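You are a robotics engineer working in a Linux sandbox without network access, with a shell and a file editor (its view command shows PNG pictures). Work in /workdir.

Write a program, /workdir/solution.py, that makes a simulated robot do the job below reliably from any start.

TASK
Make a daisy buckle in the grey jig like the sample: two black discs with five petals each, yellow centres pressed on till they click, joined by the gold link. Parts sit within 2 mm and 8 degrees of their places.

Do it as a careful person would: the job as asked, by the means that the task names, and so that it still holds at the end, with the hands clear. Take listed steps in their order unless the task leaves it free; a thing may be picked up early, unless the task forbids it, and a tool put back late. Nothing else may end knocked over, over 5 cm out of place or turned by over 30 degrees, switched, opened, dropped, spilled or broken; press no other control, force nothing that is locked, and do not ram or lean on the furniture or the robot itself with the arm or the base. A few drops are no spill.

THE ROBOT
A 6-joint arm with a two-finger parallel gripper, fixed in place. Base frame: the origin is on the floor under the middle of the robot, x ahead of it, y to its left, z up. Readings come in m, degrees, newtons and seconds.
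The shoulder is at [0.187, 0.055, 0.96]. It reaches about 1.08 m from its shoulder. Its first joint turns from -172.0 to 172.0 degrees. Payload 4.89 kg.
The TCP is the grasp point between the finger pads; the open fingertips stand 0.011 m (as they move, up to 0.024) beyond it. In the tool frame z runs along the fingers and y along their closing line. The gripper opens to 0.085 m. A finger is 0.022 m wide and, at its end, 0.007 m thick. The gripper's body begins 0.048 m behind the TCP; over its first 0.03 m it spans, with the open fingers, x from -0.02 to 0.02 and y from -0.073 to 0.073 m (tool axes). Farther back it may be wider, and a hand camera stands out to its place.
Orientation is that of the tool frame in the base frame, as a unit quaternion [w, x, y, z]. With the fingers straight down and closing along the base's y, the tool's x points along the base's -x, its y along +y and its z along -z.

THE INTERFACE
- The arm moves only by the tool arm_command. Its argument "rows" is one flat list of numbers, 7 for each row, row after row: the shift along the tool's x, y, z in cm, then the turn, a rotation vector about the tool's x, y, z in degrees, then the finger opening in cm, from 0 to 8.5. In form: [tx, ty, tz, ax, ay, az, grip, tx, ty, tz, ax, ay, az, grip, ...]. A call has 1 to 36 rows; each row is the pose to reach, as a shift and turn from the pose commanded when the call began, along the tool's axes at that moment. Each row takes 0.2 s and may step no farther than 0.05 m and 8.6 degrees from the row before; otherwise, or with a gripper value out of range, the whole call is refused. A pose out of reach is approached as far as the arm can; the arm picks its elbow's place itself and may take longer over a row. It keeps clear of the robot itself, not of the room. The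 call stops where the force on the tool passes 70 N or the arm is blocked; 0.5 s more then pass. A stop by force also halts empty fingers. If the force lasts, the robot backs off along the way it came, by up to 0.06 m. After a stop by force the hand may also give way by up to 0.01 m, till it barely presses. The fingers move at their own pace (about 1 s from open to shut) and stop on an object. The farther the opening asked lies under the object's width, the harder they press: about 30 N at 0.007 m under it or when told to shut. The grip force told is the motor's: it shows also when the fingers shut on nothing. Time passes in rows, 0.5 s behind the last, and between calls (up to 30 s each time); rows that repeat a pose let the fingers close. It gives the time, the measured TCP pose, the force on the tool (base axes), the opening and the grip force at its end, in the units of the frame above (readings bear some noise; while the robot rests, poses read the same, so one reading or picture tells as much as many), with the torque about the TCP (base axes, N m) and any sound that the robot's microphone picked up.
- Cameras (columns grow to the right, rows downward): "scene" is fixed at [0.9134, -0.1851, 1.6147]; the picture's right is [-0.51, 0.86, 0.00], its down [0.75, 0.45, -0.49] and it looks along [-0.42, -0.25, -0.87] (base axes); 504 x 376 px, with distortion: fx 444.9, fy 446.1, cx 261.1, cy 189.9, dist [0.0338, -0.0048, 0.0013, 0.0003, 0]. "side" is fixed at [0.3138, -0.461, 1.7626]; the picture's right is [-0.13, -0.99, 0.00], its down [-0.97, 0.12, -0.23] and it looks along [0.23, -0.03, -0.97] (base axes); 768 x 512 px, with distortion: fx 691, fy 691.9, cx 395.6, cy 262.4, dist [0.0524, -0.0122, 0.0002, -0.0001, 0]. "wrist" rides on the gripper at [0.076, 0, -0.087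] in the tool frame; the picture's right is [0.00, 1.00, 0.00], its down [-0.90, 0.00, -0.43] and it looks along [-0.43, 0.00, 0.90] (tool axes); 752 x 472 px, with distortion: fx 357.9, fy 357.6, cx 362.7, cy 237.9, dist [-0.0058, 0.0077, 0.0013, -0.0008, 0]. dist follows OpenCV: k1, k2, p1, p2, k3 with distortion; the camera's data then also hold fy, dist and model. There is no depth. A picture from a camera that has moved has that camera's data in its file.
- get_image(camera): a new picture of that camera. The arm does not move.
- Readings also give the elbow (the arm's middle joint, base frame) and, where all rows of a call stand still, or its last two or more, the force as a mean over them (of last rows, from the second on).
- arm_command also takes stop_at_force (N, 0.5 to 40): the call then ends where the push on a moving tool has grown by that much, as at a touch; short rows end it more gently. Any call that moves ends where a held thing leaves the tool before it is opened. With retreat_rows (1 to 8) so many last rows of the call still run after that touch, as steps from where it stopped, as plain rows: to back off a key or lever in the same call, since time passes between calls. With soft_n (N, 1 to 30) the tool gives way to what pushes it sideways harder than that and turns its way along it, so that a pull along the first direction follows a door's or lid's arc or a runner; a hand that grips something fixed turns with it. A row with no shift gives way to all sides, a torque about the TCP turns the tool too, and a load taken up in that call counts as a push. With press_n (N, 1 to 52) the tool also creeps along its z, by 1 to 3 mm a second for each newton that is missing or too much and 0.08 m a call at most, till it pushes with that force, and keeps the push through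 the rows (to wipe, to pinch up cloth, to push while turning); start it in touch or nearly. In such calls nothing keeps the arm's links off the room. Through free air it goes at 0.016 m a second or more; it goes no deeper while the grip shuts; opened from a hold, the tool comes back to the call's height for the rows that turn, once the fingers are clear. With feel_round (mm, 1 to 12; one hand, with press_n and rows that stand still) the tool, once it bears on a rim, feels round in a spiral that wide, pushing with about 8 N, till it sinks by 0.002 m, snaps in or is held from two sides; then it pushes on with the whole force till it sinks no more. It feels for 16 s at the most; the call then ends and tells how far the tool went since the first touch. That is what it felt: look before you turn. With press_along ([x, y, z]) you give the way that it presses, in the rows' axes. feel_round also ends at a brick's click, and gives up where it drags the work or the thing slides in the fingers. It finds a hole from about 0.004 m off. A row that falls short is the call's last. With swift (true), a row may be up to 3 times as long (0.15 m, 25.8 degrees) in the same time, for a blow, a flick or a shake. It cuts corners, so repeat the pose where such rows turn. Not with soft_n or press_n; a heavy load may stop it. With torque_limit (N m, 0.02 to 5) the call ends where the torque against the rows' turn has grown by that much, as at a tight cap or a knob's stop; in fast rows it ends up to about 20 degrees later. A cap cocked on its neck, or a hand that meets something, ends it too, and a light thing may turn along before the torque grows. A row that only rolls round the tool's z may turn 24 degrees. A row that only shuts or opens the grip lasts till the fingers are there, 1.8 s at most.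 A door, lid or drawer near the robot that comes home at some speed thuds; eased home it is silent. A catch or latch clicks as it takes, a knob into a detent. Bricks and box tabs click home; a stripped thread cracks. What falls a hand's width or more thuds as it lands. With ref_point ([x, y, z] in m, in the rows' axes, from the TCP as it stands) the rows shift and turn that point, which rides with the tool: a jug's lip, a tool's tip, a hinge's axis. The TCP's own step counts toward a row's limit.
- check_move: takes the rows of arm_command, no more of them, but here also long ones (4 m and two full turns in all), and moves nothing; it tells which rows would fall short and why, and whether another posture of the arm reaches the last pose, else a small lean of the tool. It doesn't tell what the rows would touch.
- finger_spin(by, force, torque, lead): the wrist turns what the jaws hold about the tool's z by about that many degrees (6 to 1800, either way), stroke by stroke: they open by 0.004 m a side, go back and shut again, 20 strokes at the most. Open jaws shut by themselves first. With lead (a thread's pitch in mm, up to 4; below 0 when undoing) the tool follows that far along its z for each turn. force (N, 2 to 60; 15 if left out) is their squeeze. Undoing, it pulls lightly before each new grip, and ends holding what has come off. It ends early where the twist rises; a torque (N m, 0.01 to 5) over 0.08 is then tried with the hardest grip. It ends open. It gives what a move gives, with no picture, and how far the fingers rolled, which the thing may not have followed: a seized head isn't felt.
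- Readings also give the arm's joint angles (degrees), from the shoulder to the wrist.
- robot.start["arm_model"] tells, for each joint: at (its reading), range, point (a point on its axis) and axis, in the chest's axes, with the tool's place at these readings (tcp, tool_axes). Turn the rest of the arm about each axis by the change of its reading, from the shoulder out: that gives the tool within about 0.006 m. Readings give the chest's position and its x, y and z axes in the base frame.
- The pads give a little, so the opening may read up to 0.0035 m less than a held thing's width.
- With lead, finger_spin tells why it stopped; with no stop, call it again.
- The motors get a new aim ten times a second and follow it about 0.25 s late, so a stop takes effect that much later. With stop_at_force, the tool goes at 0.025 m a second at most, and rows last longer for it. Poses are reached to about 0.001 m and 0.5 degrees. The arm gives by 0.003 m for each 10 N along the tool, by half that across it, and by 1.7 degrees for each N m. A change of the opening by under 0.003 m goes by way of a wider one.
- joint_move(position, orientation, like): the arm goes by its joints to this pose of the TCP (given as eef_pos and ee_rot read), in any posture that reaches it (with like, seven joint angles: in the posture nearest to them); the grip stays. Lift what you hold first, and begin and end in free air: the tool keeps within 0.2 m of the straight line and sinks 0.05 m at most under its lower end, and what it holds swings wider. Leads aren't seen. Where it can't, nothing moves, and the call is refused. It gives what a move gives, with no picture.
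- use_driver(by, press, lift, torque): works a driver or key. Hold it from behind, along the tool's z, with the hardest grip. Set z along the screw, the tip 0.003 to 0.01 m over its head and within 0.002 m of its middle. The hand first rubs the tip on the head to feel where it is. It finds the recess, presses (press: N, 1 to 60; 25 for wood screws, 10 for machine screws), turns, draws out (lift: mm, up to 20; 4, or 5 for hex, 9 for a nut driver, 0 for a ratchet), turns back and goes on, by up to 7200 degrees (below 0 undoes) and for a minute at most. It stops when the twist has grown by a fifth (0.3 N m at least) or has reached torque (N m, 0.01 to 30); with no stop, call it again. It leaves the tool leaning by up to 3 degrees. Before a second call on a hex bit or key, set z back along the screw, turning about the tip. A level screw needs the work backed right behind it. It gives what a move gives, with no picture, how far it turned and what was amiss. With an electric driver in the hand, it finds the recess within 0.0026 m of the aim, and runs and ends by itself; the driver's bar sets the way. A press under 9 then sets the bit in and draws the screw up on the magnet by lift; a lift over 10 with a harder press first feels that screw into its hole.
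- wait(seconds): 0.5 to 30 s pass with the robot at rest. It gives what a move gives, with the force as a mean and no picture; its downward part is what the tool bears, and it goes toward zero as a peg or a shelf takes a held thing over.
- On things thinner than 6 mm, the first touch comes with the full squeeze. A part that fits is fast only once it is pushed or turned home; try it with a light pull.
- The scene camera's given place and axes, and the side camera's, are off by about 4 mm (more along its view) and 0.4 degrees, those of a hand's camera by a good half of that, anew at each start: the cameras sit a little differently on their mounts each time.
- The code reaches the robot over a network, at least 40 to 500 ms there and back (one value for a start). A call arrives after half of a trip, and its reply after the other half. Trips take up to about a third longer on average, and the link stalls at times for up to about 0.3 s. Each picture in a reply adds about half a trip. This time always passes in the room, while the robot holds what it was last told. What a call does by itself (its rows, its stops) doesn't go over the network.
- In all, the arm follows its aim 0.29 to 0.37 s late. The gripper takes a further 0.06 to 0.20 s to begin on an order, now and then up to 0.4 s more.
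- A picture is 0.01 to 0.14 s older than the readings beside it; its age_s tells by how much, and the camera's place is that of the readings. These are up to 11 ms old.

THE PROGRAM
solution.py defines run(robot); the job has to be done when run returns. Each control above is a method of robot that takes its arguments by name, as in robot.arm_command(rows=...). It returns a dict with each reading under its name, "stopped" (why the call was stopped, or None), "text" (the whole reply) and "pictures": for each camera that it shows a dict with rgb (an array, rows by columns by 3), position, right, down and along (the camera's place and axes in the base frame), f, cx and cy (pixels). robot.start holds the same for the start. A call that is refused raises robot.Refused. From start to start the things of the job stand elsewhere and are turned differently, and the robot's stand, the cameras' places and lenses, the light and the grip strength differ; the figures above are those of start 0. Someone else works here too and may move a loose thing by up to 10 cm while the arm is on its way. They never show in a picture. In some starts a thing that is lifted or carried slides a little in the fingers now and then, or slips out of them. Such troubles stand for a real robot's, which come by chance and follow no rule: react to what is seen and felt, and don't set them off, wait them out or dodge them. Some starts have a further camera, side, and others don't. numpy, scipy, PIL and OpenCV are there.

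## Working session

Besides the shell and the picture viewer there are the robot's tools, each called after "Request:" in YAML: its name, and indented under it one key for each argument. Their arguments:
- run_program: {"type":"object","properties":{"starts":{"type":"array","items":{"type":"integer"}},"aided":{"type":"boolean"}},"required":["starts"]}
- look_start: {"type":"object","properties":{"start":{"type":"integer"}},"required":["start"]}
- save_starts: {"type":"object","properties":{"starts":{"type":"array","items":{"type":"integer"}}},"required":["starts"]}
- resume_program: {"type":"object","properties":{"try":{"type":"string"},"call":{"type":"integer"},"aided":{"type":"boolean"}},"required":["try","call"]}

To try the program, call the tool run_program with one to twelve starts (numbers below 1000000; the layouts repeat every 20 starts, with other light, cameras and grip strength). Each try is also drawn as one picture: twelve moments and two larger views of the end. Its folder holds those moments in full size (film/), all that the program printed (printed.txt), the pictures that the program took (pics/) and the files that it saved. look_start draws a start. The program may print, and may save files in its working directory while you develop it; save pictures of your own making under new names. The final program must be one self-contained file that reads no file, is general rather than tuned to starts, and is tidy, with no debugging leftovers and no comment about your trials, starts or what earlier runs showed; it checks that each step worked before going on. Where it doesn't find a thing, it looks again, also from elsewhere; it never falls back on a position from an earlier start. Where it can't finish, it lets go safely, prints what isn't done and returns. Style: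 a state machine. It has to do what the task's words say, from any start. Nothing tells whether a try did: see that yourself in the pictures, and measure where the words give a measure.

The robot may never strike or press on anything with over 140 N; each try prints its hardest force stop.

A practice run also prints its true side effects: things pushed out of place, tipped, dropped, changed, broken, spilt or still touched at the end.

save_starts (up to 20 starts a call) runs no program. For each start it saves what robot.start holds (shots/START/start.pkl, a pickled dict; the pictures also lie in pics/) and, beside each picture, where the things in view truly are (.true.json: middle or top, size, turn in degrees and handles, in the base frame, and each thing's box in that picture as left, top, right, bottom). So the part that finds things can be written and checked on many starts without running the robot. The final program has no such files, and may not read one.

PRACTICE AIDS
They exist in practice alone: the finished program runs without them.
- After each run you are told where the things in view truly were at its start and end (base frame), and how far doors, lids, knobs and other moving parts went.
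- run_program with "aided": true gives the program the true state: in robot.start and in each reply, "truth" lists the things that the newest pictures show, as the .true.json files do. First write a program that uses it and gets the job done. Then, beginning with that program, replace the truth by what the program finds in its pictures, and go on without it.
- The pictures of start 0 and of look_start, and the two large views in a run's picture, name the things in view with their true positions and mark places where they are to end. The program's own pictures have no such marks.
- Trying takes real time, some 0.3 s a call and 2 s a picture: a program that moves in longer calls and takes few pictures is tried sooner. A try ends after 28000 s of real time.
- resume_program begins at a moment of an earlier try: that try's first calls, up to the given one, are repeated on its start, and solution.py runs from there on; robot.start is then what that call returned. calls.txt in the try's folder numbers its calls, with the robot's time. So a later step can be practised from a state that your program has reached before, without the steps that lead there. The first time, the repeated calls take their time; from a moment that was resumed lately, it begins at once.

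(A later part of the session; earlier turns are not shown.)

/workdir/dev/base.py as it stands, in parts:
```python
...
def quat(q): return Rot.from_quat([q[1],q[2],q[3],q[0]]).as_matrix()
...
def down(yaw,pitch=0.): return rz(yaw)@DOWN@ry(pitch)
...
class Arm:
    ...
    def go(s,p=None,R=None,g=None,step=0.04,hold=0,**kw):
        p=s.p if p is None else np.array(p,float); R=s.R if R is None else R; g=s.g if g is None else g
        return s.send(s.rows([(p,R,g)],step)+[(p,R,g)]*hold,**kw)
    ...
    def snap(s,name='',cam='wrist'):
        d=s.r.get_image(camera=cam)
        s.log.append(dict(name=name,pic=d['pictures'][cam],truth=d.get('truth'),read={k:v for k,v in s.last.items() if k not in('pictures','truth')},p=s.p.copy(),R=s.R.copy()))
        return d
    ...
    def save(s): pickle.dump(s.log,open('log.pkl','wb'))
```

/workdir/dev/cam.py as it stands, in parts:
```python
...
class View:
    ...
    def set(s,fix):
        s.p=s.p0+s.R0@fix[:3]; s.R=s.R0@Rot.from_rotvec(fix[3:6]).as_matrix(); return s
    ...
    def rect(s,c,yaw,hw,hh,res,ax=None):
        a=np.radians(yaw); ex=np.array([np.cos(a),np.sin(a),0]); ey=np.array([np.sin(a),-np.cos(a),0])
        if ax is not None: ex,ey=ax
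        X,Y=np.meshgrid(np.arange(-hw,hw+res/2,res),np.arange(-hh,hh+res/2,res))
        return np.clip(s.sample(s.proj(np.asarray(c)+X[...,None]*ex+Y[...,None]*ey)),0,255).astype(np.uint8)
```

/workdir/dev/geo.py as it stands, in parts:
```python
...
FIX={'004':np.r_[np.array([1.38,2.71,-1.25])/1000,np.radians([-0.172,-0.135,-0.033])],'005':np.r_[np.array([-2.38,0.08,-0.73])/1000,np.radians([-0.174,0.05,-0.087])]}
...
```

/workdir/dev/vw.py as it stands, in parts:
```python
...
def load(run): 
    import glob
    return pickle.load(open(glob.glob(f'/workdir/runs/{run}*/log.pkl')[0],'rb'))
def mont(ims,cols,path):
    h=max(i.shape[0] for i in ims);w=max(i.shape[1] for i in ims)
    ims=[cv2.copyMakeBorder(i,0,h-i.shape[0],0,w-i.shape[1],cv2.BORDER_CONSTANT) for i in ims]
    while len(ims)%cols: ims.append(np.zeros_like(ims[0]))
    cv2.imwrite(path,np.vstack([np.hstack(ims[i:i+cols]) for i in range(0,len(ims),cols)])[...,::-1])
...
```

Request:
run_program:
  starts: [0]

```text
start 0: the program ran to its end; ended at 259 s after 177 calls; force stops 0; side effects: none; picture: runs/006_start0/film.png
truly, at the start (base frame, m): black buckle disc middle [0.539, -0.584, 0.757], turned -16.0 degrees; white petal middle [0.517, -0.172, 0.761], turned 140.0 degrees; white petal middle [0.498, -0.246, 0.761], turned 128.0 degrees; white petal middle [0.505, -0.294, 0.761], turned 32.0 degrees; white petal middle [0.48, -0.4, 0.755], turned -38.0 degrees; white petal middle [0.549, -0.144, 0.761], turned 14.0 degrees; black buckle disc middle [0.636, -0.62, 0.757], turned -90.0 degrees; white petal middle [0.555, -0.192, 0.761], turned 10.0 degrees; white petal middle [0.585, -0.268, 0.761], turned 90.0 degrees; white petal middle [0.554, -0.378, 0.755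], turned 41.0 degrees; white petal middle [0.695, -0.182, 0.755], turned 151.0 degrees; white petal middle [0.694, -0.229, 0.755], turned 90.0 degrees; gold link middle [0.477, -0.482, 0.754], turned 128.0 degrees; yellow daisy centre middle [0.707, -0.264, 0.756], turned 98.0 degrees; yellow daisy centre middle [0.628, -0.348, 0.756], turned -2.0 degrees; petal tile middle [0.559, -0.216, 0.753], turned -81.0 degrees
truly, at the end (base frame, m): black buckle disc middle [0.539, -0.584, 0.757], turned -16.0 degrees; white petal middle [0.517, -0.172, 0.761], turned 140.0 degrees; white petal middle [0.498, -0.246, 0.761], turned 128.0 degrees; white petal middle [0.505, -0.294, 0.761], turned 32.0 degrees; white petal middle [0.48, -0.4, 0.755], turned -38.0 degrees; white petal middle [0.549, -0.144, 0.761], turned 14.0 degrees; black buckle disc middle [0.636, -0.62, 0.757], turned -90.0 degrees; white petal middle [0.555, -0.192, 0.761], turned 10.0 degrees; white petal middle [0.585, -0.268, 0.761], turned 90.0 degrees; white petal middle [0.554, -0.378, 0.755], turned 41.0 degrees; white petal middle [0.695, -0.182, 0.755], turned 151.0 degrees; white petal middle [0.694, -0.229, 0.755], turned 90.0 degrees; gold link middle [0.477, -0.482, 0.754], turned 128.0 degrees; yellow daisy centre middle [0.707, -0.264, 0.756], turned 98.0 degrees; yellow daisy centre middle [0.628, -0.348, 0.756], turned -2.0 degrees; petal tile middle [0.559, -0.216, 0.753], turned -81.0 degrees
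]
chest position: [0.0001, 0.0, 0.9602]
chest axes: [[1.0, 0.0, 0.0], [0.0, 1.0, 0.0], [0.0, 0.0, 1.0]]
    (array([ 0.3,  0.6, -1.1]), array([0., 0., 0.]))
STOP stopped in row 8: the force on the tool changed by as much as was asked; the commanded pose now lies on the row's line, as far along as the tool got
1.2 [0.5196, -0.4404, 0.7742] [-0.1, 0.0, -0.1] [0.2, 0.1, 0.1] 0.0121 0.0
    [0.5192, -0.4394, 0.7741] [-0.3, -0.2, 0.2]
    (array([-0.4,  1. , -0.1]), array([-0.13,  0.09,  0.  ]))
STOP stopped in row 8: the force on the tool changed by as much as was asked; the commanded pose now lies on the row's line, as far along as the tool got
2 [0.5192, -0.4401, 0.774] [0.2, -1.0, 0.5] [0.4, 0.2, 0.5] 0.0199 0.4
    [0.5201, -0.4398, 0.7742] [0.3, 0.1, 0.3]
    (array([1. , 0.4, 0.8]), array([-0.11, -0.02, -0.  ]))
STOP stopped in row 8: the force on the tool changed by as much as was asked; the commanded pose now lies on the row's line, as far along as the tool got
3 [0.5216, -0.44, 0.7736] [-0.8, -0.8, 0.4] [0.0, 0.3, 0.3] 0.0297 0.2
    [0.5216, -0.44, 0.7737] [-1.0, 0.2, -0.1]
    (array([ 0.1,  1.6, -1. ]), array([-0.02,  0.11, -0.  ]))
STOP stopped in row 9: the force on the tool changed by as much as was asked; the commanded pose now lies on the row's line, as far along as the tool got
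4.5 [0.5202, -0.4396, 0.7717] [-0.6, -1.0, 0.1] [-0.7, -0.4, 0.1] 0.045 0.0
    [0.5202, -0.4395, 0.7717] [0.0, 0.5, -0.6]
    (array([ 0.2,  0. , -0.2]), array([-0.11, -0.02,  0.  ]))
STOP stopped in row 10: the force on the tool changed by as much as was asked; the commanded pose now lies on the row's line, as far along as the tool got
5.8 [0.5195, -0.4403, 0.7695] [0.9, -0.2, 1.3] [0.2, 0.2, 0.0] 0.0579 0.6
    [0.5203, -0.4396, 0.7697] [-0.5, -0.6, 0.4]
    (array([0.9, 1. , 0. ]), array([0., 0., 0.]))
STOP stopped in row 12: the force on the tool changed by as much as was asked; the commanded pose now lies on the row's line, as far along as the tool got
7 [0.5202, -0.4393, 0.7661] [-0.7, -0.1, 0.5] [-0.1, 0.7, -0.4] 0.0698 0.3
    [0.5203, -0.4393, 0.7662] [0.6, 0.1, 1.5]
    (array([-0.9, -0.3, -0.7]), array([0.11, 0.02, 0.  ]))
STOP stopped in row 15: the force on the tool changed by as much as was asked; the commanded pose now lies on the row's line, as far along as the tool got
8.5 [0.5199, -0.4404, 0.7609] [0.6, -0.4, 0.7] [0.5, -0.1, -0.2] 0.0852 0.1
    [0.5199, -0.4403, 0.7609] [0.2, -0.6, 0.7]
    (array([ 0.4, -0.6,  0.4]), array([-0.13,  0.09,  0.  ]))
```

```bash
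cd /workdir/dev; head -8 ../runs/006_start0/printed.txt; python3 -c "
from geo import *; from kin import *; from base import quat
rec=pickle.load(open('../runs/006_start0/rec.pkl','rb'))
k=Kin(pickle.load(open('../shots/0/start.pkl','rb')))
out=[]
for r in rec:
    tag,p,R,d=r[:4]; tgt=r[4] if len(r)>4 else p
    e=1000*(np.array(d['eef_pos'])-tgt)
    out.append('%s%s'%(tag,np.round(e,1).tolist()))
print(' '.join(out[:53]))
for i in range(53,len(out),6): print(' '.join(out[i:i+6]))
L=load('006'); mont([e['pic']['rgb'][200:,150:580] for e in L[:6]],3,'../v/a.png')
"
```

```text
STOP stopped in row 8: the force on the tool changed by as much as was asked; the commanded pose now lies on the row's line, as far along as the tool got
0 [0.5203, -0.4408, 0.7739] [-0.4, 0.4, 0.2] [-0.7, 0.2, -0.3] 0.0001 22.8
    [0.5193, -0.4411, 0.7739] [0.1, -0.2, -0.2]
time: 197.3
eef_pos: [0.5193, -0.4411, 0.7739]
ee_rot: [0.001, -0.174, 0.985, 0.001]
force: [0.1, -0.2, -0.2]
mean force: [0.08, 0.03, -0.07]
s[-1.0, 3.5, 2.3] z1[-0.5, 1.8, 2.3] z1[-0.3, 1.8, 2.3] z1[-1.2, 1.3, 1.6] z1[-0.8, 0.5, 1.7] z1[-1.5, -0.2, 1.0] z1[0.1, -0.4, 0.1] z1[0.0, -0.6, -0.1] z1[-0.1, -0.5, -0.1] z1[-0.1, -0.5, -0.2] z1[-1.0, -0.9, 0.0] z1[-0.6, -1.0, 0.5] z1[-0.8, -0.9, 0.5] x[0.0, -0.4, 0.3] x[-0.2, -0.4, 0.3] x[-0.4, -0.4, 0.3] x[0.3, 0.2, 0.2] x[0.1, 0.1, 0.2] x[-0.1, 0.1, 0.2] x[0.0, -0.7, 0.4] x[-0.1, -0.8, 0.5] x[-0.3, -0.9, -0.6] x[-0.5, -0.9, -0.5] x[-0.7, -0.9, -0.5] x[-0.9, -0.9, -0.5] x[0.0, -0.1, -0.4] x[0.0, -1.0, -0.5] x[0.6, -0.5, -0.7] x[0.0, 0.5, -0.7] x[-0.2, 0.5, -0.7] x[-0.2, 0.5, 0.2] x[-0.3, -0.5, 0.2] x[-0.4, -0.6, 0.3] y[-0.4, -0.8, 0.3] y[0.5, -0.5, 0.3] y[0.4, -0.7, 0.3] y[-0.1, -0.1, 0.2] y[-0.1, -0.4, 0.1] y[-0.7, -1.0, 0.0] y[-0.7, -1.2, 0.0] y[-1.3, -0.7, 0.4] y[-0.9, -0.7, 1.3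] y[-0.4, -0.4, 0.2] y[-0.4, -0.7, 0.3] y[0.6, -0.3, 0.2] y[0.6, -0.6, 0.2] y[0.2, 0.2, -0.9] y[0.0, 0.0, 0.3] y[0.0, -0.2, 0.2] y[0.0, -0.4, 0.2] y[0.0, -0.6, 0.2] y[0.2, 0.2, 0.2] y[0.1, -0.2, 0.1]
d0[-0.6, -1.1, -0.2] same[-0.6, -1.1, -0.1] wait[-0.6, -1.1, -0.1] ff[0.3, 0.3, -0.2] ff[-0.9, 0.7, -0.3] ff[-0.1, 0.0, -0.4]
d0[0.1, 0.5, 0.7] same[0.1, 0.5, 0.7] wait[0.0, 0.5, 0.7] ff[0.7, -0.2, -0.6] ff[0.3, 0.6, -0.3] ff[-0.7, -0.0, 0.7]
d0[0.3, -0.1, -0.3] same[0.4, 0.0, -0.4] wait[0.4, 0.0, -0.3] ff[0.4, 0.0, 0.7] ff[0.5, 0.2, -0.4] ff[-0.4, -0.3, -0.2]
d0[0.8, -0.7, -0.6] same[0.8, -0.7, -0.3] wait[0.8, -0.7, -0.4] ff[0.8, -0.7, -0.4] ff[-0.4, 1.3, 0.7] ff[-0.7, -0.2, -0.4]
d0[0.2, -1.0, -0.1] same[0.2, -1.0, 0.0] wait[0.2, -1.0, 0.0] ff[-0.4, -0.1, 0.0] ff[-0.5, -0.1, -0.1] ff[0.4, 0.5, -0.2]
d0[0.6, -0.7, -0.1] same[0.5, -0.6, -0.1] wait[0.5, -0.6, -0.1] ff[0.1, 0.2, 0.2] ff[0.1, 0.2, 0.2] ff[-0.0, 0.2, -0.7]
d5[-0.6, -0.1, -0.0] same[-0.6, -0.1, -0.1] wait[-0.6, -0.1, -0.1] ff[0.4, -0.5, -0.7] ff[-0.3, 0.4, 0.4] ff[0.2, -0.7, -0.3]
d5[0.4, -0.4, -0.5] same[0.4, -0.4, -0.6] wait[0.4, -0.4, -0.6] ff[-0.5, 0.7, -0.5] ff[1.0, 0.4, 0.3] ff[-0.1, -0.3, 0.6]
d5[0.2, -0.7, 0.1] same[0.2, -0.7, 0.2] wait[0.2, -0.7, 0.2] ff[0.2, -0.7, 0.1] ff[0.1, 1.1, -0.7] ff[-1.0, -0.2, -0.7]
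d5[-1.1, -0.5, 0.7] same[-1.1, -0.5, 0.7] wait[-1.1, -0.5, 0.6] ff[1.3, -0.5, -0.2] ff[-0.0, 0.2, -0.5] ff[0.1, 0.2, -0.4]
d5[0.3, -1.1, 0.2] same[0.3, -1.1, 0.2] wait[0.3, -1.1, 0.2] ff[-0.5, 0.5, 0.2] ff[-0.0, -0.5, 0.2] ff[-0.0, -0.5, 0.2]
d5[-0.3, -1.1, -1.0] same[-0.3, -1.1, -1.0] wait[-0.3, -1.1, -1.0] ff[0.0, 0.4, -0.1] ff[0.5, -0.6, 1.2] ff[0.0, 0.4, -1.2]
```

View /workdir/v/a.png

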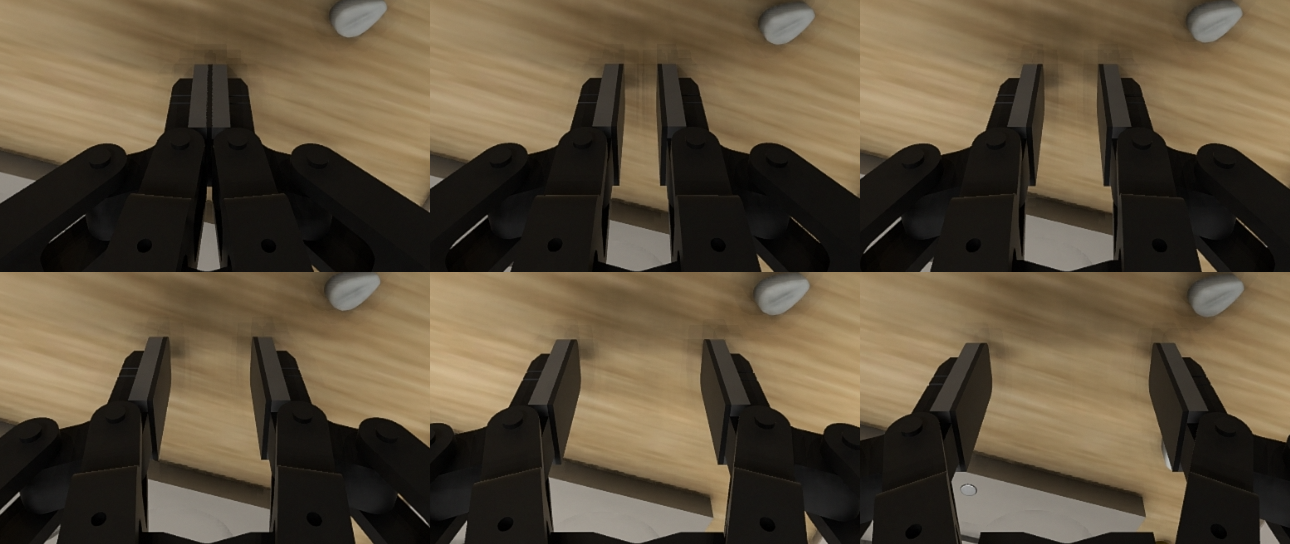

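```bash
cd /workdir/dev; python3 -c "
from geo import *; from kin import *; from base import quat
rec=pickle.load(open('../runs/006_start0/rec.pkl','rb'))
k=Kin(pickle.load(open('../shots/0/start.pkl','rb')))
np.set_printoptions(suppress=True,linewidth=200)
for r in rec[:53]:
    tag,p,R,d=r[:4]
    q0=np.array(d['joint angles'])[k.idx]
    qc=k.ik(p,R,q0); qm=k.ik(np.array(d['eef_pos']),quat(d['ee_rot']),q0)
    print(tag,np.round(qc,2),q0,np.round(qm[:3],3),d['elbow'])
"
```

```text
s [-50.82  36.5   84.15 120.64  90.   -50.8 ] [-50.7  36.   84.4 120.3  90.1 -50.7] [-50.664  36.081  84.417] [0.2231, -0.1891, 1.3046]
z1 [-50.82  36.57  84.19 120.76  90.   -50.8 ] [-50.7  36.2  84.4 120.6  90.  -50.8] [-50.758  36.228  84.401] [0.2236, -0.1905, 1.3021]
z1 [-50.82  36.64  84.25 120.88  90.   -50.8 ] [-50.7  36.3  84.4 120.7  90.  -50.8] [-50.745  36.315  84.418] [0.227, -0.1866, 1.3008]
z1 [-50.82  36.71  84.29 121.    90.   -50.8 ] [-50.8  36.4  84.6 120.9  90.  -50.8] [-50.83   36.389  84.578] [0.2243, -0.1908, 1.3025]
z1 [-50.82  36.78  84.34 121.11  90.   -50.8 ] [-50.8  36.6  84.4 121.   90.  -50.9] [-50.846  36.549  84.452] [0.2258, -0.1916, 1.3005]
z1 [-50.82  36.85  84.39 121.23  90.   -50.8 ] [-50.9  36.6  84.6 121.2  90.  -50.9] [-50.928  36.657  84.552] [0.2258, -0.1916, 1.3005]
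z1 [-50.82  36.92  84.43 121.35  90.   -50.8 ] [-50.8  36.9  84.4 121.3  90.  -50.9] [-50.835  36.951  84.36 ] [0.2258, -0.1937, 1.2982]
z1 [-50.82  36.99  84.48 121.46  90.   -50.8 ] [-50.8  37.   84.4 121.4  90.  -50.9] [-50.852  37.041  84.405] [0.2291, -0.193, 1.2995]
z1 [-50.82  37.06  84.53 121.58  90.   -50.8 ] [-50.8  37.1  84.5 121.6  90.  -50.9] [-50.853  37.096  84.481] [0.2291, -0.193, 1.2995]
z1 [-50.82  37.13  84.57 121.7   90.   -50.8 ] [-50.8  37.1  84.5 121.7  90.  -50.9] [-50.853  37.174  84.532] [0.2293, -0.1975, 1.2989]
z1 [-50.82  37.2   84.62 121.82  90.   -50.8 ] [-50.9  37.2  84.6 121.8  90.  -51. ] [-50.932  37.18   84.658] [0.2267, -0.1958, 1.2967]
z1 [-50.82  37.27  84.66 121.93  90.   -50.8 ] [-50.9  37.2  84.6 121.9  90.  -50.9] [-50.912  37.259  84.604] [0.2302, -0.1964, 1.2968]
z1 [-50.82  37.35  84.71 122.05  90.   -50.8 ] [-50.9  37.3  84.7 122.   90.  -50.9] [-50.919  37.305  84.694] [0.2302, -0.1964, 1.2968]
x [-50.81  37.36  84.68 122.04  90.   -50.79] [-50.8  37.3  84.6 122.   90.  -50.8] [-50.829  37.372  84.61 ] [0.2302, -0.1964, 1.2968]
x [-50.79  37.38  84.65 122.02  90.   -50.77] [-50.8  37.3  84.6 122.   90.  -50.8] [-50.829  37.372  84.61 ] [0.2302, -0.1964, 1.2968]
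x [-50.78  37.4   84.61 122.01  90.   -50.76] [-50.8  37.3  84.6 122.   90.  -50.8] [-50.829  37.372  84.61 ] [0.2302, -0.1964, 1.2968]
x [-50.77  37.42  84.58 121.99  90.   -50.75] [-50.7  37.4  84.5 121.9  90.  -50.8] [-50.739  37.415  84.551] [0.2285, -0.1942, 1.2961]
x [-50.76  37.44  84.55 121.98  90.   -50.74] [-50.7  37.4  84.5 121.9  90.  -50.8] [-50.745  37.423  84.538] [0.2285, -0.1942, 1.2961]
x [-50.74  37.45  84.52 121.97  90.   -50.72] [-50.7  37.4  84.5 121.9  90.  -50.8] [-50.745  37.423  84.538] [0.2285, -0.1942, 1.2961]
x [-50.73  37.47  84.49 121.95  90.   -50.71] [-50.7  37.5  84.3 121.8  90.  -50.8] [-50.767  37.495  84.374] [0.2277, -0.1968, 1.2994]
x [-50.72  37.49  84.45 121.94  90.   -50.7 ] [-50.7  37.5  84.4 121.8  90.  -50.8] [-50.766  37.504  84.34 ] [0.2277, -0.1968, 1.2994]
x [-50.7   37.51  84.42 121.92  90.   -50.68] [-50.7  37.6  84.4 122.   90.  -50.8] [-50.771  37.591  84.376] [0.2277, -0.1968, 1.2994]
x [-50.69  37.53  84.39 121.91  90.   -50.67] [-50.7  37.6  84.4 122.   90.  -50.8] [-50.771  37.584  84.372] [0.2277, -0.1968, 1.2994]
x [-50.68  37.54  84.36 121.9   90.   -50.66] [-50.7  37.6  84.4 122.   90.  -50.8] [-50.771  37.584  84.372] [0.2277, -0.1968, 1.2994]
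x [-50.67  37.56  84.33 121.88  90.   -50.65] [-50.7  37.6  84.4 122.   90.  -50.8] [-50.771  37.584  84.372] [0.2277, -0.1968, 1.2994]
x [-50.65  37.58  84.29 121.87  90.   -50.63] [-50.6  37.6  84.3 121.9  90.  -50.7] [-50.659  37.616  84.298] [0.2271, -0.1977, 1.2998]
x [-50.64  37.6   84.26 121.85  90.   -50.62] [-50.7  37.7  84.1 121.8  90.  -50.7] [-50.693  37.708  84.15 ] [0.2283, -0.1948, 1.2958]
x [-50.63  37.62  84.23 121.84  90.   -50.61] [-50.6  37.8  84.1 121.8  90.  -50.6] [-50.616  37.757  84.097] [0.2327, -0.1963, 1.2965]
x [-50.62  37.63  84.2  121.83  90.   -50.6 ] [-50.6  37.6  84.3 121.9  90.  -50.6] [-50.589  37.646  84.295] [0.23, -0.1984, 1.2991]
x [-50.6   37.65  84.16 121.81  90.   -50.58] [-50.6  37.6  84.3 121.9  90.  -50.6] [-50.589  37.646  84.295] [0.23, -0.1984, 1.2991]
x [-50.59  37.67  84.13 121.8   90.   -50.57] [-50.6  37.6  84.2 121.8  90.  -50.6] [-50.576  37.6    84.222] [0.23, -0.1984, 1.2991]
x [-50.58  37.69  84.1  121.78  90.   -50.56] [-50.6  37.7  84.  121.7  90.  -50.6] [-50.622  37.684  84.073] [0.2293, -0.1986, 1.2961]
x [-50.56  37.71  84.07 121.77  90.   -50.54] [-50.6  37.7  84.  121.7  90.  -50.6] [-50.621  37.693  84.039] [0.2293, -0.1986, 1.2961]
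y [-50.55  37.69  84.09 121.78  90.   -50.53] [-50.6  37.7  84.  121.7  90.  -50.6] [-50.621  37.693  84.039] [0.2293, -0.1986, 1.2961]
y [-50.54  37.68  84.12 121.79  90.   -50.52] [-50.5  37.7  84.  121.7  90.  -50.5] [-50.538  37.737  83.961] [0.2336, -0.194, 1.2951]
y [-50.53  37.66  84.15 121.8   90.   -50.51] [-50.5  37.7  84.  121.7  90.  -50.5] [-50.544  37.728  83.977] [0.2336, -0.194, 1.2951]
y [-50.52  37.65  84.17 121.82  90.   -50.5 ] [-50.5  37.6  84.1 121.8  90.  -50.5] [-50.534  37.63   84.168] [0.2305, -0.1947, 1.2957]
y [-50.51  37.63  84.2  121.83  90.   -50.49] [-50.5  37.6  84.1 121.8  90.  -50.5] [-50.539  37.645  84.16 ] [0.2305, -0.1947, 1.2957]
y [-50.5   37.62  84.23 121.84  90.   -50.48] [-50.6  37.6  84.2 121.8  90.  -50.6] [-50.598  37.628  84.207] [0.2305, -0.1947, 1.2957]
y [-50.49  37.6   84.25 121.85  90.   -50.47] [-50.6  37.6  84.2 121.8  90.  -50.6] [-50.598  37.628  84.207] [0.2305, -0.1947, 1.2957]
y [-50.48  37.59  84.28 121.86  90.   -50.46] [-50.6  37.5  84.4 121.9  90.  -50.6] [-50.6    37.493  84.379] [0.2289, -0.1962, 1.2975]
y [-50.47  37.57  84.31 121.87  90.   -50.45] [-50.6  37.4  84.3 121.8  90.  -50.6] [-50.564  37.449  84.3  ] [0.2265, -0.1946, 1.2967]
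y [-50.46  37.56  84.33 121.89  90.   -50.44] [-50.5  37.5  84.3 121.8  90.  -50.5] [-50.506  37.536  84.336] [0.229, -0.1933, 1.296]
y [-50.45  37.54  84.36 121.9   90.   -50.43] [-50.5  37.5  84.3 121.8  90.  -50.5] [-50.511  37.536  84.318] [0.229, -0.1933, 1.296]
y [-50.44  37.53  84.39 121.91  90.   -50.42] [-50.4  37.6  84.2 121.8  90.  -50.4] [-50.415  37.589  84.241] [0.2315, -0.1957, 1.2985]
y [-50.43  37.51  84.41 121.92  90.   -50.41] [-50.4  37.6  84.3 121.8  90.  -50.4] [-50.421  37.597  84.228] [0.2315, -0.1957, 1.2985]
y [-50.42  37.5   84.44 121.93  90.   -50.4 ] [-50.4  37.5  84.5 122.   90.  -50.4] [-50.393  37.565  84.474] [0.2314, -0.1978, 1.2975]
y [-50.41  37.48  84.47 121.94  90.   -50.39] [-50.4  37.4  84.4 121.9  90.  -50.4] [-50.406  37.461  84.453] [0.2314, -0.1978, 1.2975]
y [-50.4   37.47  84.49 121.95  90.   -50.38] [-50.4  37.5  84.4 121.9  90.  -50.4] [-50.406  37.468  84.457] [0.2314, -0.1978, 1.2975]
y [-50.39  37.45  84.52 121.97  90.   -50.36] [-50.4  37.5  84.4 121.9  90.  -50.4] [-50.406  37.468  84.457] [0.2314, -0.1978, 1.2975]
y [-50.37  37.44  84.55 121.98  90.   -50.35] [-50.4  37.5  84.4 121.9  90.  -50.4] [-50.406  37.468  84.457] [0.2314, -0.1978, 1.2975]
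y [-50.36  37.42  84.57 121.99  90.   -50.34] [-50.3  37.4  84.6 122.   90.  -50.3] [-50.341  37.412  84.557] [0.2287, -0.1968, 1.299]
y [-50.35  37.41  84.6  122.    90.   -50.33] [-50.3  37.4  84.5 121.9  90.  -50.4] [-50.357  37.425  84.551] [0.2287, -0.1968, 1.299]
```

```bash
cd /workdir/dev; python3 -c "
from geo import *; from kin import *; from base import *
np.set_printoptions(suppress=True,linewidth=200)
for run in ('004','005'):
  L=load(run)[:20]
  Rtc=np.array([[0,1,0],[-0.9029,0,-0.43],[-0.43,0,0.9029]]).T
  for e in L[:14]:
    v=View(e['pic']); Rt=v.R0@Rtc.T
    rp=np.array(e['read']['eef_pos'])
    print(e['name'][:14].ljust(14),'cam-read',np.round(1000*Rt.T@(v.p0-rp),2),'cam-cmd',np.round(1000*Rt.T@(v.p0-e['p']),2),'rot cmd',np.round(Rot.from_matrix(e['R'].T@Rt).as_rotvec(degrees=True),2),'rot read',np.round(Rot.from_matrix(quat(e['read']['ee_rot']).T@Rt).as_rotvec(degrees=True),2))
"
```

```text
over           cam-read [ 75.62  -0.16 -87.59] cam-cmd [ 76.22   1.04 -87.69] rot cmd [-0.01  0.01 -0.03] rot read [ 0.11 -0.22 -0.03]
disc_0_25      cam-read [ 74.96  -0.21 -87.73] cam-cmd [ 77.4   -1.9  -87.77] rot cmd [ 0.04  0.03 -0.19] rot read [ 0.12  0.07 -0.05]
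disc_0_0       cam-read [ 75.01   0.16 -86.82] cam-cmd [ 75.36  -0.53 -87.83] rot cmd [-0.13  0.07 -0.13] rot read [-0.02  0.07  0.1 ]
disc_-90_0     cam-read [ 75.92   0.44 -87.  ] cam-cmd [ 76.28   0.25 -87.41] rot cmd [-0.03  0.08 -0.15] rot read [ 0.05 -0.    0.02]
disc_-90_25    cam-read [ 75.93   0.64 -87.16] cam-cmd [ 75.77   0.24 -87.31] rot cmd [ 0.13  0.04 -0.17] rot read [ 0.09  0.04 -0.01]
link_0_25      cam-read [ 75.11  -0.17 -87.16] cam-cmd [ 76.59   0.43 -87.98] rot cmd [-0.07  0.12 -0.17] rot read [-0.12  0.05  0.06]
link_0_0       cam-read [ 75.33   0.11 -86.78] cam-cmd [ 75.58   0.01 -87.19] rot cmd [ 0.01  0.02 -0.1 ] rot read [-0.1   0.02  0.02]
link_-90_0     cam-read [ 75.9    0.34 -87.02] cam-cmd [ 75.15   0.43 -87.83] rot cmd [ 0.07  0.06 -0.11] rot read [ 0.07 -0.1   0.05]
link_-90_25    cam-read [ 75.5    0.24 -86.95] cam-cmd [ 75.6    0.64 -87.41] rot cmd [-0.08 -0.01 -0.01] rot read [-0.02 -0.08  0.09]
petal_0_25     cam-read [ 75.46  -0.06 -87.26] cam-cmd [ 76.3   -0.46 -85.28] rot cmd [-0.06  0.06 -0.11] rot read [-0.11 -0.01  0.12]
petal_0_0      cam-read [ 75.01  -0.2  -86.76] cam-cmd [ 75.65   0.1  -86.47] rot cmd [-0.05  0.26 -0.02] rot read [-0.05  0.03 -0.02]
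petal_-90_0    cam-read [ 75.82   0.56 -86.82] cam-cmd [ 74.77   0.16 -87.63] rot cmd [0.05 0.14 0.05] rot read [ 0.05 -0.02 -0.12]
petal_-90_25   cam-read [ 75.72   0.37 -86.91] cam-cmd [ 76.94   0.27 -87.19] rot cmd [ 0.13 -0.11  0.03] rot read [ 0.03 -0.02  0.09]
centre_0_25    cam-read [ 75.57  -0.19 -87.31] cam-cmd [ 75.21  -0.79 -88.21] rot cmd [-0.22 -0.11  0.01] rot read [ 0.01 -0.07  0.06]
white petal_18 cam-read [ 75.33   0.48 -87.43] cam-cmd [ 75.59   0.58 -85.72] rot cmd [0.18 0.06 0.04] rot read [-0.05 -0.01 -0.01]
white petal_18 cam-read [ 75.3    0.53 -87.04] cam-cmd [ 75.95  -0.07 -86.89] rot cmd [0.19 0.13 0.06] rot read [-0.04  0.13 -0.05]
white petal_18 cam-read [ 75.2    0.58 -87.02] cam-cmd [ 75.19   0.68 -87.39] rot cmd [ 0.12 -0.1   0.03] rot read [-0.02 -0.03 -0.06]
white petal_18 cam-read [ 76.09   0.71 -86.92] cam-cmd [ 75.91   0.21 -87.44] rot cmd [-0.01 -0.01 -0.15] rot read [ 0.07  0.08 -0.16]
white petal_18 cam-read [ 76.18   0.35 -86.81] cam-cmd [ 76.15   0.45 -87.56] rot cmd [ 0.02  0.23 -0.21] rot read [ 0.14  0.07 -0.01]
white petal_18 cam-read [ 75.26  -0.2  -86.71] cam-cmd [ 75.52  -0.26 -86.99] rot cmd [-0.27 -0.21 -0.04] rot read [-0.11 -0.02  0.07]
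white petal_90 cam-read [ 75.78   0.   -86.86] cam-cmd [ 75.71   0.3  -87.07] rot cmd [ 0.16 -0.07 -0.04] rot read [-0.06 -0.03 -0.09]
white petal_90 cam-read [ 75.29   0.47 -86.94] cam-cmd [ 75.74   0.07 -87.29] rot cmd [ 0.11  0.12 -0.11] rot read [-0.    0.12 -0.11]
white petal_90 cam-read [ 75.68   0.54 -87.06] cam-cmd [ 75.71   1.04 -86.9 ] rot cmd [-0.1   0.1  -0.06] rot read [-0.1   0.06 -0.06]
white petal_90 cam-read [ 75.93   0.5  -87.34] cam-cmd [ 75.7   0.5 -87.5] rot cmd [-0.13 -0.09 -0.15] rot read [-0.05 -0.01 -0.17]
white petal_90 cam-read [ 75.82   0.36 -87.  ] cam-cmd [ 75.44   0.86 -87.24] rot cmd [-0.23  0.02  0.06] rot read [ 0.13  0.02 -0.03]
white petal_90 cam-read [ 75.27  -0.06 -86.72] cam-cmd [ 75.75  -0.23 -87.21] rot cmd [ 0.08  0.07 -0.08] rot read [-0.1  -0.11 -0.06]
yellow daisy c cam-read [ 75.45   0.39 -86.85] cam-cmd [ 75.56  -0.61 -87.2 ] rot cmd [ 0.12 -0.17 -0.12] rot read [ 0.    0.01 -0.15]
yellow daisy c cam-read [ 75.13   0.54 -86.97] cam-cmd [ 74.88   0.04 -87.02] rot cmd [-0.08  0.41 -0.09] rot read [ 0.03  0.07 -0.09]
```

```bash
cd /workdir; cat > dev/e4.py <<'E'
def run(robot):
    a=Arm(robot)
    a.go([0.55,-0.45,0.80],down(0)); a.snap('s')
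    a.last=robot.wait(seconds=2); a.snap('w')
    for i in range(24):
        a.go(a.p+[0.0002,0,0]); a.snap('x')
    for i in range(16):
        a.go(a.p+[0,0,-0.0003]); a.snap('z')
    for i in range(12):
        a.go(a.p+[0,0,0.0003]); a.snap('-z')
    a.save()
E
cat dev/base.py dev/e4.py > solution.py
```

```text
(no output)
```

Request:
run_program:
  starts: [0]

```text
start 0: the program ran to its end; ended at 101 s after 108 calls; force stops 0; side effects: none; picture: runs/007_start0/film.png
truly, at the start (base frame, m): black buckle disc middle [0.539, -0.584, 0.757], turned -16.0 degrees; white petal middle [0.517, -0.172, 0.761], turned 140.0 degrees; white petal middle [0.498, -0.246, 0.761], turned 128.0 degrees; white petal middle [0.505, -0.294, 0.761], turned 32.0 degrees; white petal middle [0.48, -0.4, 0.755], turned -38.0 degrees; white petal middle [0.549, -0.144, 0.761], turned 14.0 degrees; black buckle disc middle [0.636, -0.62, 0.757], turned -90.0 degrees; white petal middle [0.555, -0.192, 0.761], turned 10.0 degrees; white petal middle [0.585, -0.268, 0.761], turned 90.0 degrees; white petal middle [0.554, -0.378, 0.755], turned 41.0 degrees; white petal middle [0.695, -0.182, 0.755], turned 151.0 degrees; white petal middle [0.694, -0.229, 0.755], turned 90.0 degrees; gold link middle [0.477, -0.482, 0.754], turned 128.0 degrees; yellow daisy centre middle [0.707, -0.264, 0.756], turned 98.0 degrees; yellow daisy centre middle [0.628, -0.348, 0.756], turned -2.0 degrees; petal tile middle [0.559, -0.216, 0.753], turned -81.0 degrees
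truly, at the end (base frame, m): black buckle disc middle [0.539, -0.584, 0.757], turned -16.0 degrees; white petal middle [0.517, -0.172, 0.761], turned 140.0 degrees; white petal middle [0.498, -0.246, 0.761], turned 128.0 degrees; white petal middle [0.505, -0.294, 0.761], turned 32.0 degrees; white petal middle [0.48, -0.4, 0.755], turned -38.0 degrees; white petal middle [0.549, -0.144, 0.761], turned 14.0 degrees; black buckle disc middle [0.636, -0.62, 0.757], turned -90.0 degrees; white petal middle [0.555, -0.192, 0.761], turned 10.0 degrees; white petal middle [0.585, -0.268, 0.761], turned 90.0 degrees; white petal middle [0.554, -0.378, 0.755], turned 41.0 degrees; white petal middle [0.695, -0.182, 0.755], turned 151.0 degrees; white petal middle [0.694, -0.229, 0.755], turned 90.0 degrees; gold link middle [0.477, -0.482, 0.754], turned 128.0 degrees; yellow daisy centre middle [0.707, -0.264, 0.756], turned 98.0 degrees; yellow daisy centre middle [0.628, -0.348, 0.756], turned -2.0 degrees; bead jar lid middle [0.75, -0.352, 0.816], turned 82.0 degrees
```

```bash
cd /workdir/dev; python3 -c "
from geo import *; from kin import *; from base import *
np.set_printoptions(suppress=True,linewidth=200,precision=3)
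k=Kin(pickle.load(open('../shots/0/start.pkl','rb')))
L=load('007')
Rtc=np.array([[0,1,0],[-0.9029,0,-0.43],[-0.43,0,0.9029]]).T
ref=None
for e in L:
    v=View(e['pic']); Rt=v.R0@Rtc.T; u,_,vt=np.linalg.svd(Rt); Rt=u@vt; p=v.p0-Rt@[0.0755,0,-0.087]
    q0=np.array(e['read']['joint angles'])[k.idx]
    qc=k.ik(e['p'],e['R'],q0); qm=k.ik(p,Rt,q0)
    v.set(FIX['004']); g=v.rect([0.55,-0.45,0.75],0,0.02,0.02,0.0002)[...,1].astype(np.float32); g=cv2.GaussianBlur(g,(0,0),2)-cv2.GaussianBlur(g,(0,0),10)
    if ref is None: ref=g; r=qc
    w=cv2.findTransformECC(ref,g,np.eye(2,3,dtype=np.float32),cv2.MOTION_TRANSLATION)[1][:,2]*0.2
    print(e['name'],qc-r,qm-r,np.round(1000*(p-e['p']),1),np.round(1000*(e['read']['eef_pos']-e['p']),1),w.round(2))
"
```

```text
s [0. 0. 0. 0. 0. 0.] [ 0.061 -0.571  0.455 -0.161  0.012  0.036] [-1.4  3.   3.1] [-1.3  3.1  2.7] [ 0. -0.]
w [-0. -0.  0.  0. -0. -0.] [ 0.061 -0.586  0.469 -0.132  0.011  0.036] [-1.3  2.9  3.2] [-1.5  2.9  2.9] [-0.   -0.02]
x [ 0.014  0.015 -0.029 -0.013 -0.     0.014] [ 0.045 -0.351  0.259 -0.11  -0.022  0.034] [-0.8  1.9  2. ] [-1.2  2.   2.1] [0.19 0.01]
x [ 0.029  0.031 -0.056 -0.025 -0.     0.029] [ 0.028 -0.284  0.12  -0.161 -0.014  0.012] [-0.7  1.   2.1] [-0.8  1.1  2.2] [ 0.06 -0.03]
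x [ 0.043  0.046 -0.084 -0.038 -0.     0.043] [ 0.028 -0.293  0.118 -0.171 -0.013  0.009] [-0.9  1.   2.2] [-1.1  1.2  2.1] [ 0.12 -0.11]
x [ 0.057  0.061 -0.114 -0.053 -0.     0.057] [ 0.035 -0.158  0.019 -0.152 -0.012  0.034] [-0.7  0.6  1.4] [-0.7  0.4  1.3] [-0.04 -0.33]
x [ 0.071  0.077 -0.143 -0.066 -0.     0.071] [ 0.035 -0.158  0.019 -0.152 -0.012  0.034] [-0.9  0.6  1.4] [-0.9  0.5  1.4] [-0.03 -0.39]
x [ 0.085  0.092 -0.172 -0.08   0.     0.085] [ 0.108  0.104 -0.258 -0.176 -0.009  0.088] [ 0.4 -0.   0.3] [0.3 0.2 0.3] [-0.05 -0.23]
x [ 0.1    0.107 -0.2   -0.093  0.     0.1  ] [ 0.095  0.102 -0.255 -0.169 -0.012  0.079] [ 0.1 -0.1  0.3] [0.  0.2 0.3] [-0.14 -0.19]
x [ 0.114  0.123 -0.229 -0.106  0.     0.114] [ 0.104  0.192 -0.458 -0.269 -0.012  0.081] [ 0.6 -1.   0.5] [ 0.3 -0.6  0.4] [ 0.18 -0.13]
x [ 0.128  0.138 -0.258 -0.12   0.     0.128] [ 0.104  0.192 -0.458 -0.269 -0.012  0.081] [ 0.4 -1.   0.5] [ 0.1 -0.6  0.4] [ 0.17 -0.15]
x [ 0.142  0.153 -0.287 -0.133  0.     0.142] [ 0.104  0.192 -0.458 -0.269 -0.012  0.081] [ 0.2 -1.   0.5] [ 0.  -0.6  0.4] [ 0.17 -0.11]
x [ 0.156  0.169 -0.315 -0.146  0.     0.156] [ 0.104  0.192 -0.458 -0.269 -0.012  0.081] [ 0.  -1.   0.5] [-0.2 -0.6  0.4] [ 0.17 -0.17]
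x [ 0.171  0.184 -0.344 -0.16   0.     0.171] [ 0.104  0.192 -0.458 -0.269 -0.012  0.081] [-0.2 -1.   0.5] [-0.4 -0.6  0.4] [ 0.17 -0.25]
x [ 0.185  0.2   -0.373 -0.173  0.     0.185] [ 0.203  0.241 -0.549 -0.329  0.006  0.197] [ 0.6 -0.5  0.5] [ 0.1 -0.3  0.5] [ 0.16 -0.  ]
x [ 0.199  0.215 -0.402 -0.186  0.     0.199] [ 0.196  0.232 -0.532 -0.316  0.003  0.19 ] [ 0.3 -0.5  0.5] [-0.1 -0.3  0.5] [0.09 0.05]
x [ 0.213  0.23  -0.43  -0.2   -0.     0.213] [ 0.196  0.232 -0.532 -0.316  0.003  0.19 ] [ 0.1 -0.5  0.5] [-0.3 -0.4  0.5] [ 0.08 -0.04]
x [ 0.227  0.246 -0.459 -0.213  0.     0.227] [ 0.295  0.261 -0.566 -0.318  0.004  0.293] [0.8 0.2 0.4] [0.6 0.3 0.4] [0.07 0.03]
x [ 0.242  0.261 -0.488 -0.226 -0.     0.242] [ 0.296  0.252 -0.568 -0.326  0.005  0.294] [0.6 0.2 0.5] [0.4 0.3 0.4] [ 0.12 -0.02]
x [ 0.256  0.277 -0.516 -0.24  -0.     0.256] [ 0.296  0.252 -0.568 -0.326  0.005  0.294] [0.4 0.2 0.5] [0.2 0.3 0.4] [0.11 0.04]
x [ 0.27   0.292 -0.545 -0.253 -0.     0.27 ] [ 0.275  0.355 -0.762 -0.436  0.008  0.247] [ 0.6 -0.7  0.5] [ 0.4 -0.6  0.4] [-0.01 -0.06]
x [ 0.284  0.307 -0.574 -0.267  0.     0.284] [ 0.275  0.344 -0.76  -0.436  0.008  0.245] [ 0.4 -0.7  0.6] [ 0.2 -0.6  0.5] [ 0.02 -0.01]
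x [ 0.298  0.323 -0.603 -0.28   0.     0.298] [ 0.28   0.412 -0.734 -0.325 -0.012  0.284] [ 0.3 -0.7 -0.2] [-0.2 -0.7 -0.3] [ 0.1  -0.03]
x [ 0.312  0.338 -0.632 -0.294  0.     0.312] [ 0.28   0.412 -0.734 -0.325 -0.012  0.284] [ 0.1 -0.7 -0.2] [-0.4 -0.7 -0.1] [ 0.1  -0.01]
x [ 0.326  0.354 -0.661 -0.307 -0.     0.326] [ 0.278  0.296 -0.536 -0.235 -0.021  0.261] [-0.7  0.1 -0.1] [-0.8  0.3  0. ] [0.05 0.01]
x [ 0.341  0.369 -0.69  -0.32  -0.     0.341] [ 0.278  0.296 -0.537 -0.238 -0.023  0.26 ] [-0.9  0.1 -0.1] [-1.1  0.4 -0.1] [0.09 0.13]
z [ 0.341  0.396 -0.681 -0.285  0.     0.341] [ 0.356  0.547 -0.795 -0.275  0.003  0.351] [ 0.5 -0.4 -0.9] [ 0.5 -0.1 -1. ] [-0.19  0.24]
z [ 0.341  0.422 -0.673 -0.251  0.     0.341] [ 0.356  0.545 -0.79  -0.263  0.002  0.35 ] [ 0.5 -0.4 -0.6] [ 0.5 -0.2 -0.6] [-0.18  0.17]
z [ 0.341  0.449 -0.665 -0.216  0.     0.341] [ 0.355  0.546 -0.793 -0.271 -0.002  0.35 ] [ 0.5 -0.4 -0.3] [ 0.5 -0.2 -0.3] [-0.19  0.13]
z [ 0.341  0.475 -0.656 -0.181  0.     0.341] [ 0.356  0.545 -0.79  -0.263  0.002  0.35 ] [ 0.5 -0.4 -0. ] [ 0.5 -0.2 -0. ] [-0.2   0.21]
z [ 0.341  0.502 -0.648 -0.146  0.     0.341] [ 0.357  0.546 -0.792 -0.267  0.007  0.351] [ 0.5 -0.4  0.3] [ 0.5 -0.2  0.3] [-0.2   0.18]
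z [ 0.341  0.528 -0.639 -0.111  0.     0.341] [ 0.356  0.536 -0.794 -0.278  0.001  0.348] [ 0.5 -0.4  0.7] [ 0.5 -0.2  0.6] [-0.15  0.14]
z [ 0.341  0.555 -0.631 -0.077  0.     0.341] [ 0.363  0.605 -0.729 -0.127 -0.012  0.353] [ 0.5 -0.2  0. ] [ 0.5 -0.3 -0.1] [-0.07  0.11]
z [ 0.341  0.581 -0.623 -0.042  0.     0.341] [ 0.363  0.604 -0.725 -0.117 -0.013  0.354] [ 0.5 -0.2  0.3] [ 0.5 -0.4  0.2] [-0.09  0.08]
z [ 0.341  0.608 -0.615 -0.007  0.     0.341] [ 0.363  0.603 -0.725 -0.118 -0.014  0.35 ] [ 0.5 -0.2  0.6] [ 0.5 -0.3  0.5] [-0.09  0.15]
z [ 0.341  0.634 -0.607  0.028  0.     0.341] [ 0.363  0.603 -0.725 -0.118 -0.014  0.35 ] [ 0.5 -0.2  0.9] [ 0.5 -0.4  0.8] [-0.08  0.13]
z [ 0.341  0.661 -0.599  0.063 -0.     0.341] [ 0.339  0.625 -0.669 -0.067  0.003  0.329] [ 0.1 -0.2  0.7] [-0.3 -0.7  0.1] [ 0.14 -0.02]
z [ 0.341  0.688 -0.591  0.097 -0.     0.341] [ 0.338  0.623 -0.666 -0.061 -0.001  0.326] [ 0.1 -0.2  1. ] [-0.1 -0.5  0.6] [ 0.15 -0.09]
z [ 0.341  0.715 -0.582  0.132 -0.     0.341] [ 0.323  0.755 -0.7    0.044 -0.004  0.318] [ 0.2 -0.6  0.2] [-0.3 -0.4 -0. ] [0.27 0.27]
z [ 0.34   0.741 -0.574  0.167  0.     0.34 ] [ 0.266  0.819 -0.821 -0.018  0.001  0.263] [ 0.1 -1.6  0.5] [-0.7 -1.5  0.2] [0.33 0.2 ]
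z [ 0.341  0.768 -0.566  0.201  0.     0.341] [ 0.266  0.819 -0.819 -0.013  0.004  0.261] [ 0.1 -1.6  0.8] [-0.5 -1.2  0.6] [0.31 0.21]
z [ 0.341  0.795 -0.558  0.236 -0.     0.341] [ 0.27   0.717 -0.607  0.107  0.004  0.27 ] [-0.5 -0.7  1. ] [-1.1 -0.5  1.1] [0.16 0.08]
-z [ 0.341  0.768 -0.566  0.202 -0.     0.341] [ 0.269  0.718 -0.61   0.1    0.     0.27 ] [-0.5 -0.7  0.7] [-1.1 -0.5  0.8] [0.19 0.1 ]
-z [ 0.341  0.741 -0.574  0.167 -0.     0.341] [ 0.27   0.719 -0.612  0.096  0.004  0.271] [-0.5 -0.7  0.4] [-1.1 -0.5  0.5] [0.18 0.06]
-z [ 0.341  0.714 -0.582  0.132 -0.     0.341] [ 0.333  0.839 -0.84  -0.023 -0.003  0.323] [ 0.7 -1.1  0.1] [ 0.5 -0.7  0.2] [-0.03  0.28]
-z [ 0.341  0.688 -0.59   0.097 -0.     0.341] [ 0.324  0.713 -0.704 -0.01  -0.017  0.334] [ 0.2 -0.5  0.3] [-0.2  0.   1. ] [-0.23  0.18]
-z [ 0.341  0.661 -0.599  0.063  0.     0.341] [ 0.324  0.714 -0.703 -0.005 -0.015  0.338] [ 0.2 -0.5  0. ] [-0.1 -0.3  0.4] [-0.21  0.25]
-z [ 0.341  0.635 -0.607  0.028  0.     0.341] [ 0.323  0.713 -0.703 -0.008 -0.022  0.335] [ 0.2 -0.5 -0.3] [-0.1 -0.2  0.1] [-0.21  0.25]
-z [ 0.341  0.608 -0.615 -0.007  0.     0.341] [ 0.323  0.712 -0.701 -0.002 -0.019  0.337] [ 0.2 -0.5 -0.6] [-0.1 -0.3 -0.2] [-0.2   0.25]
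-z [ 0.341  0.581 -0.623 -0.042  0.     0.341] [ 0.323  0.712 -0.701 -0.003 -0.02   0.333] [ 0.2 -0.5 -0.9] [-0.1 -0.2 -0.5] [-0.2   0.25]
-z [ 0.341  0.555 -0.631 -0.077  0.     0.341] [ 0.338  0.59  -0.701 -0.12  -0.009  0.326] [ 0.2 -0.3  0. ] [ 0.1 -0.1 -0.1] [-0.16  0.09]
-z [ 0.341  0.528 -0.64  -0.111  0.     0.341] [ 0.338  0.599 -0.699 -0.108 -0.009  0.326] [ 0.2 -0.3 -0.4] [ 0.1 -0.1 -0.4] [-0.18  0.09]
-z [ 0.341  0.502 -0.648 -0.146  0.     0.341] [ 0.337  0.6   -0.7   -0.11  -0.01   0.328] [ 0.2 -0.3 -0.7] [ 0.1 -0.1 -0.7] [-0.18  0.1 ]
-z [ 0.341  0.475 -0.656 -0.181  0.     0.341] [ 0.345  0.511 -0.743 -0.234 -0.004  0.35 ] [ 0.3 -0.3  0.1] [ 0.  -0.2 -0. ] [-0.05 -0.06]
```

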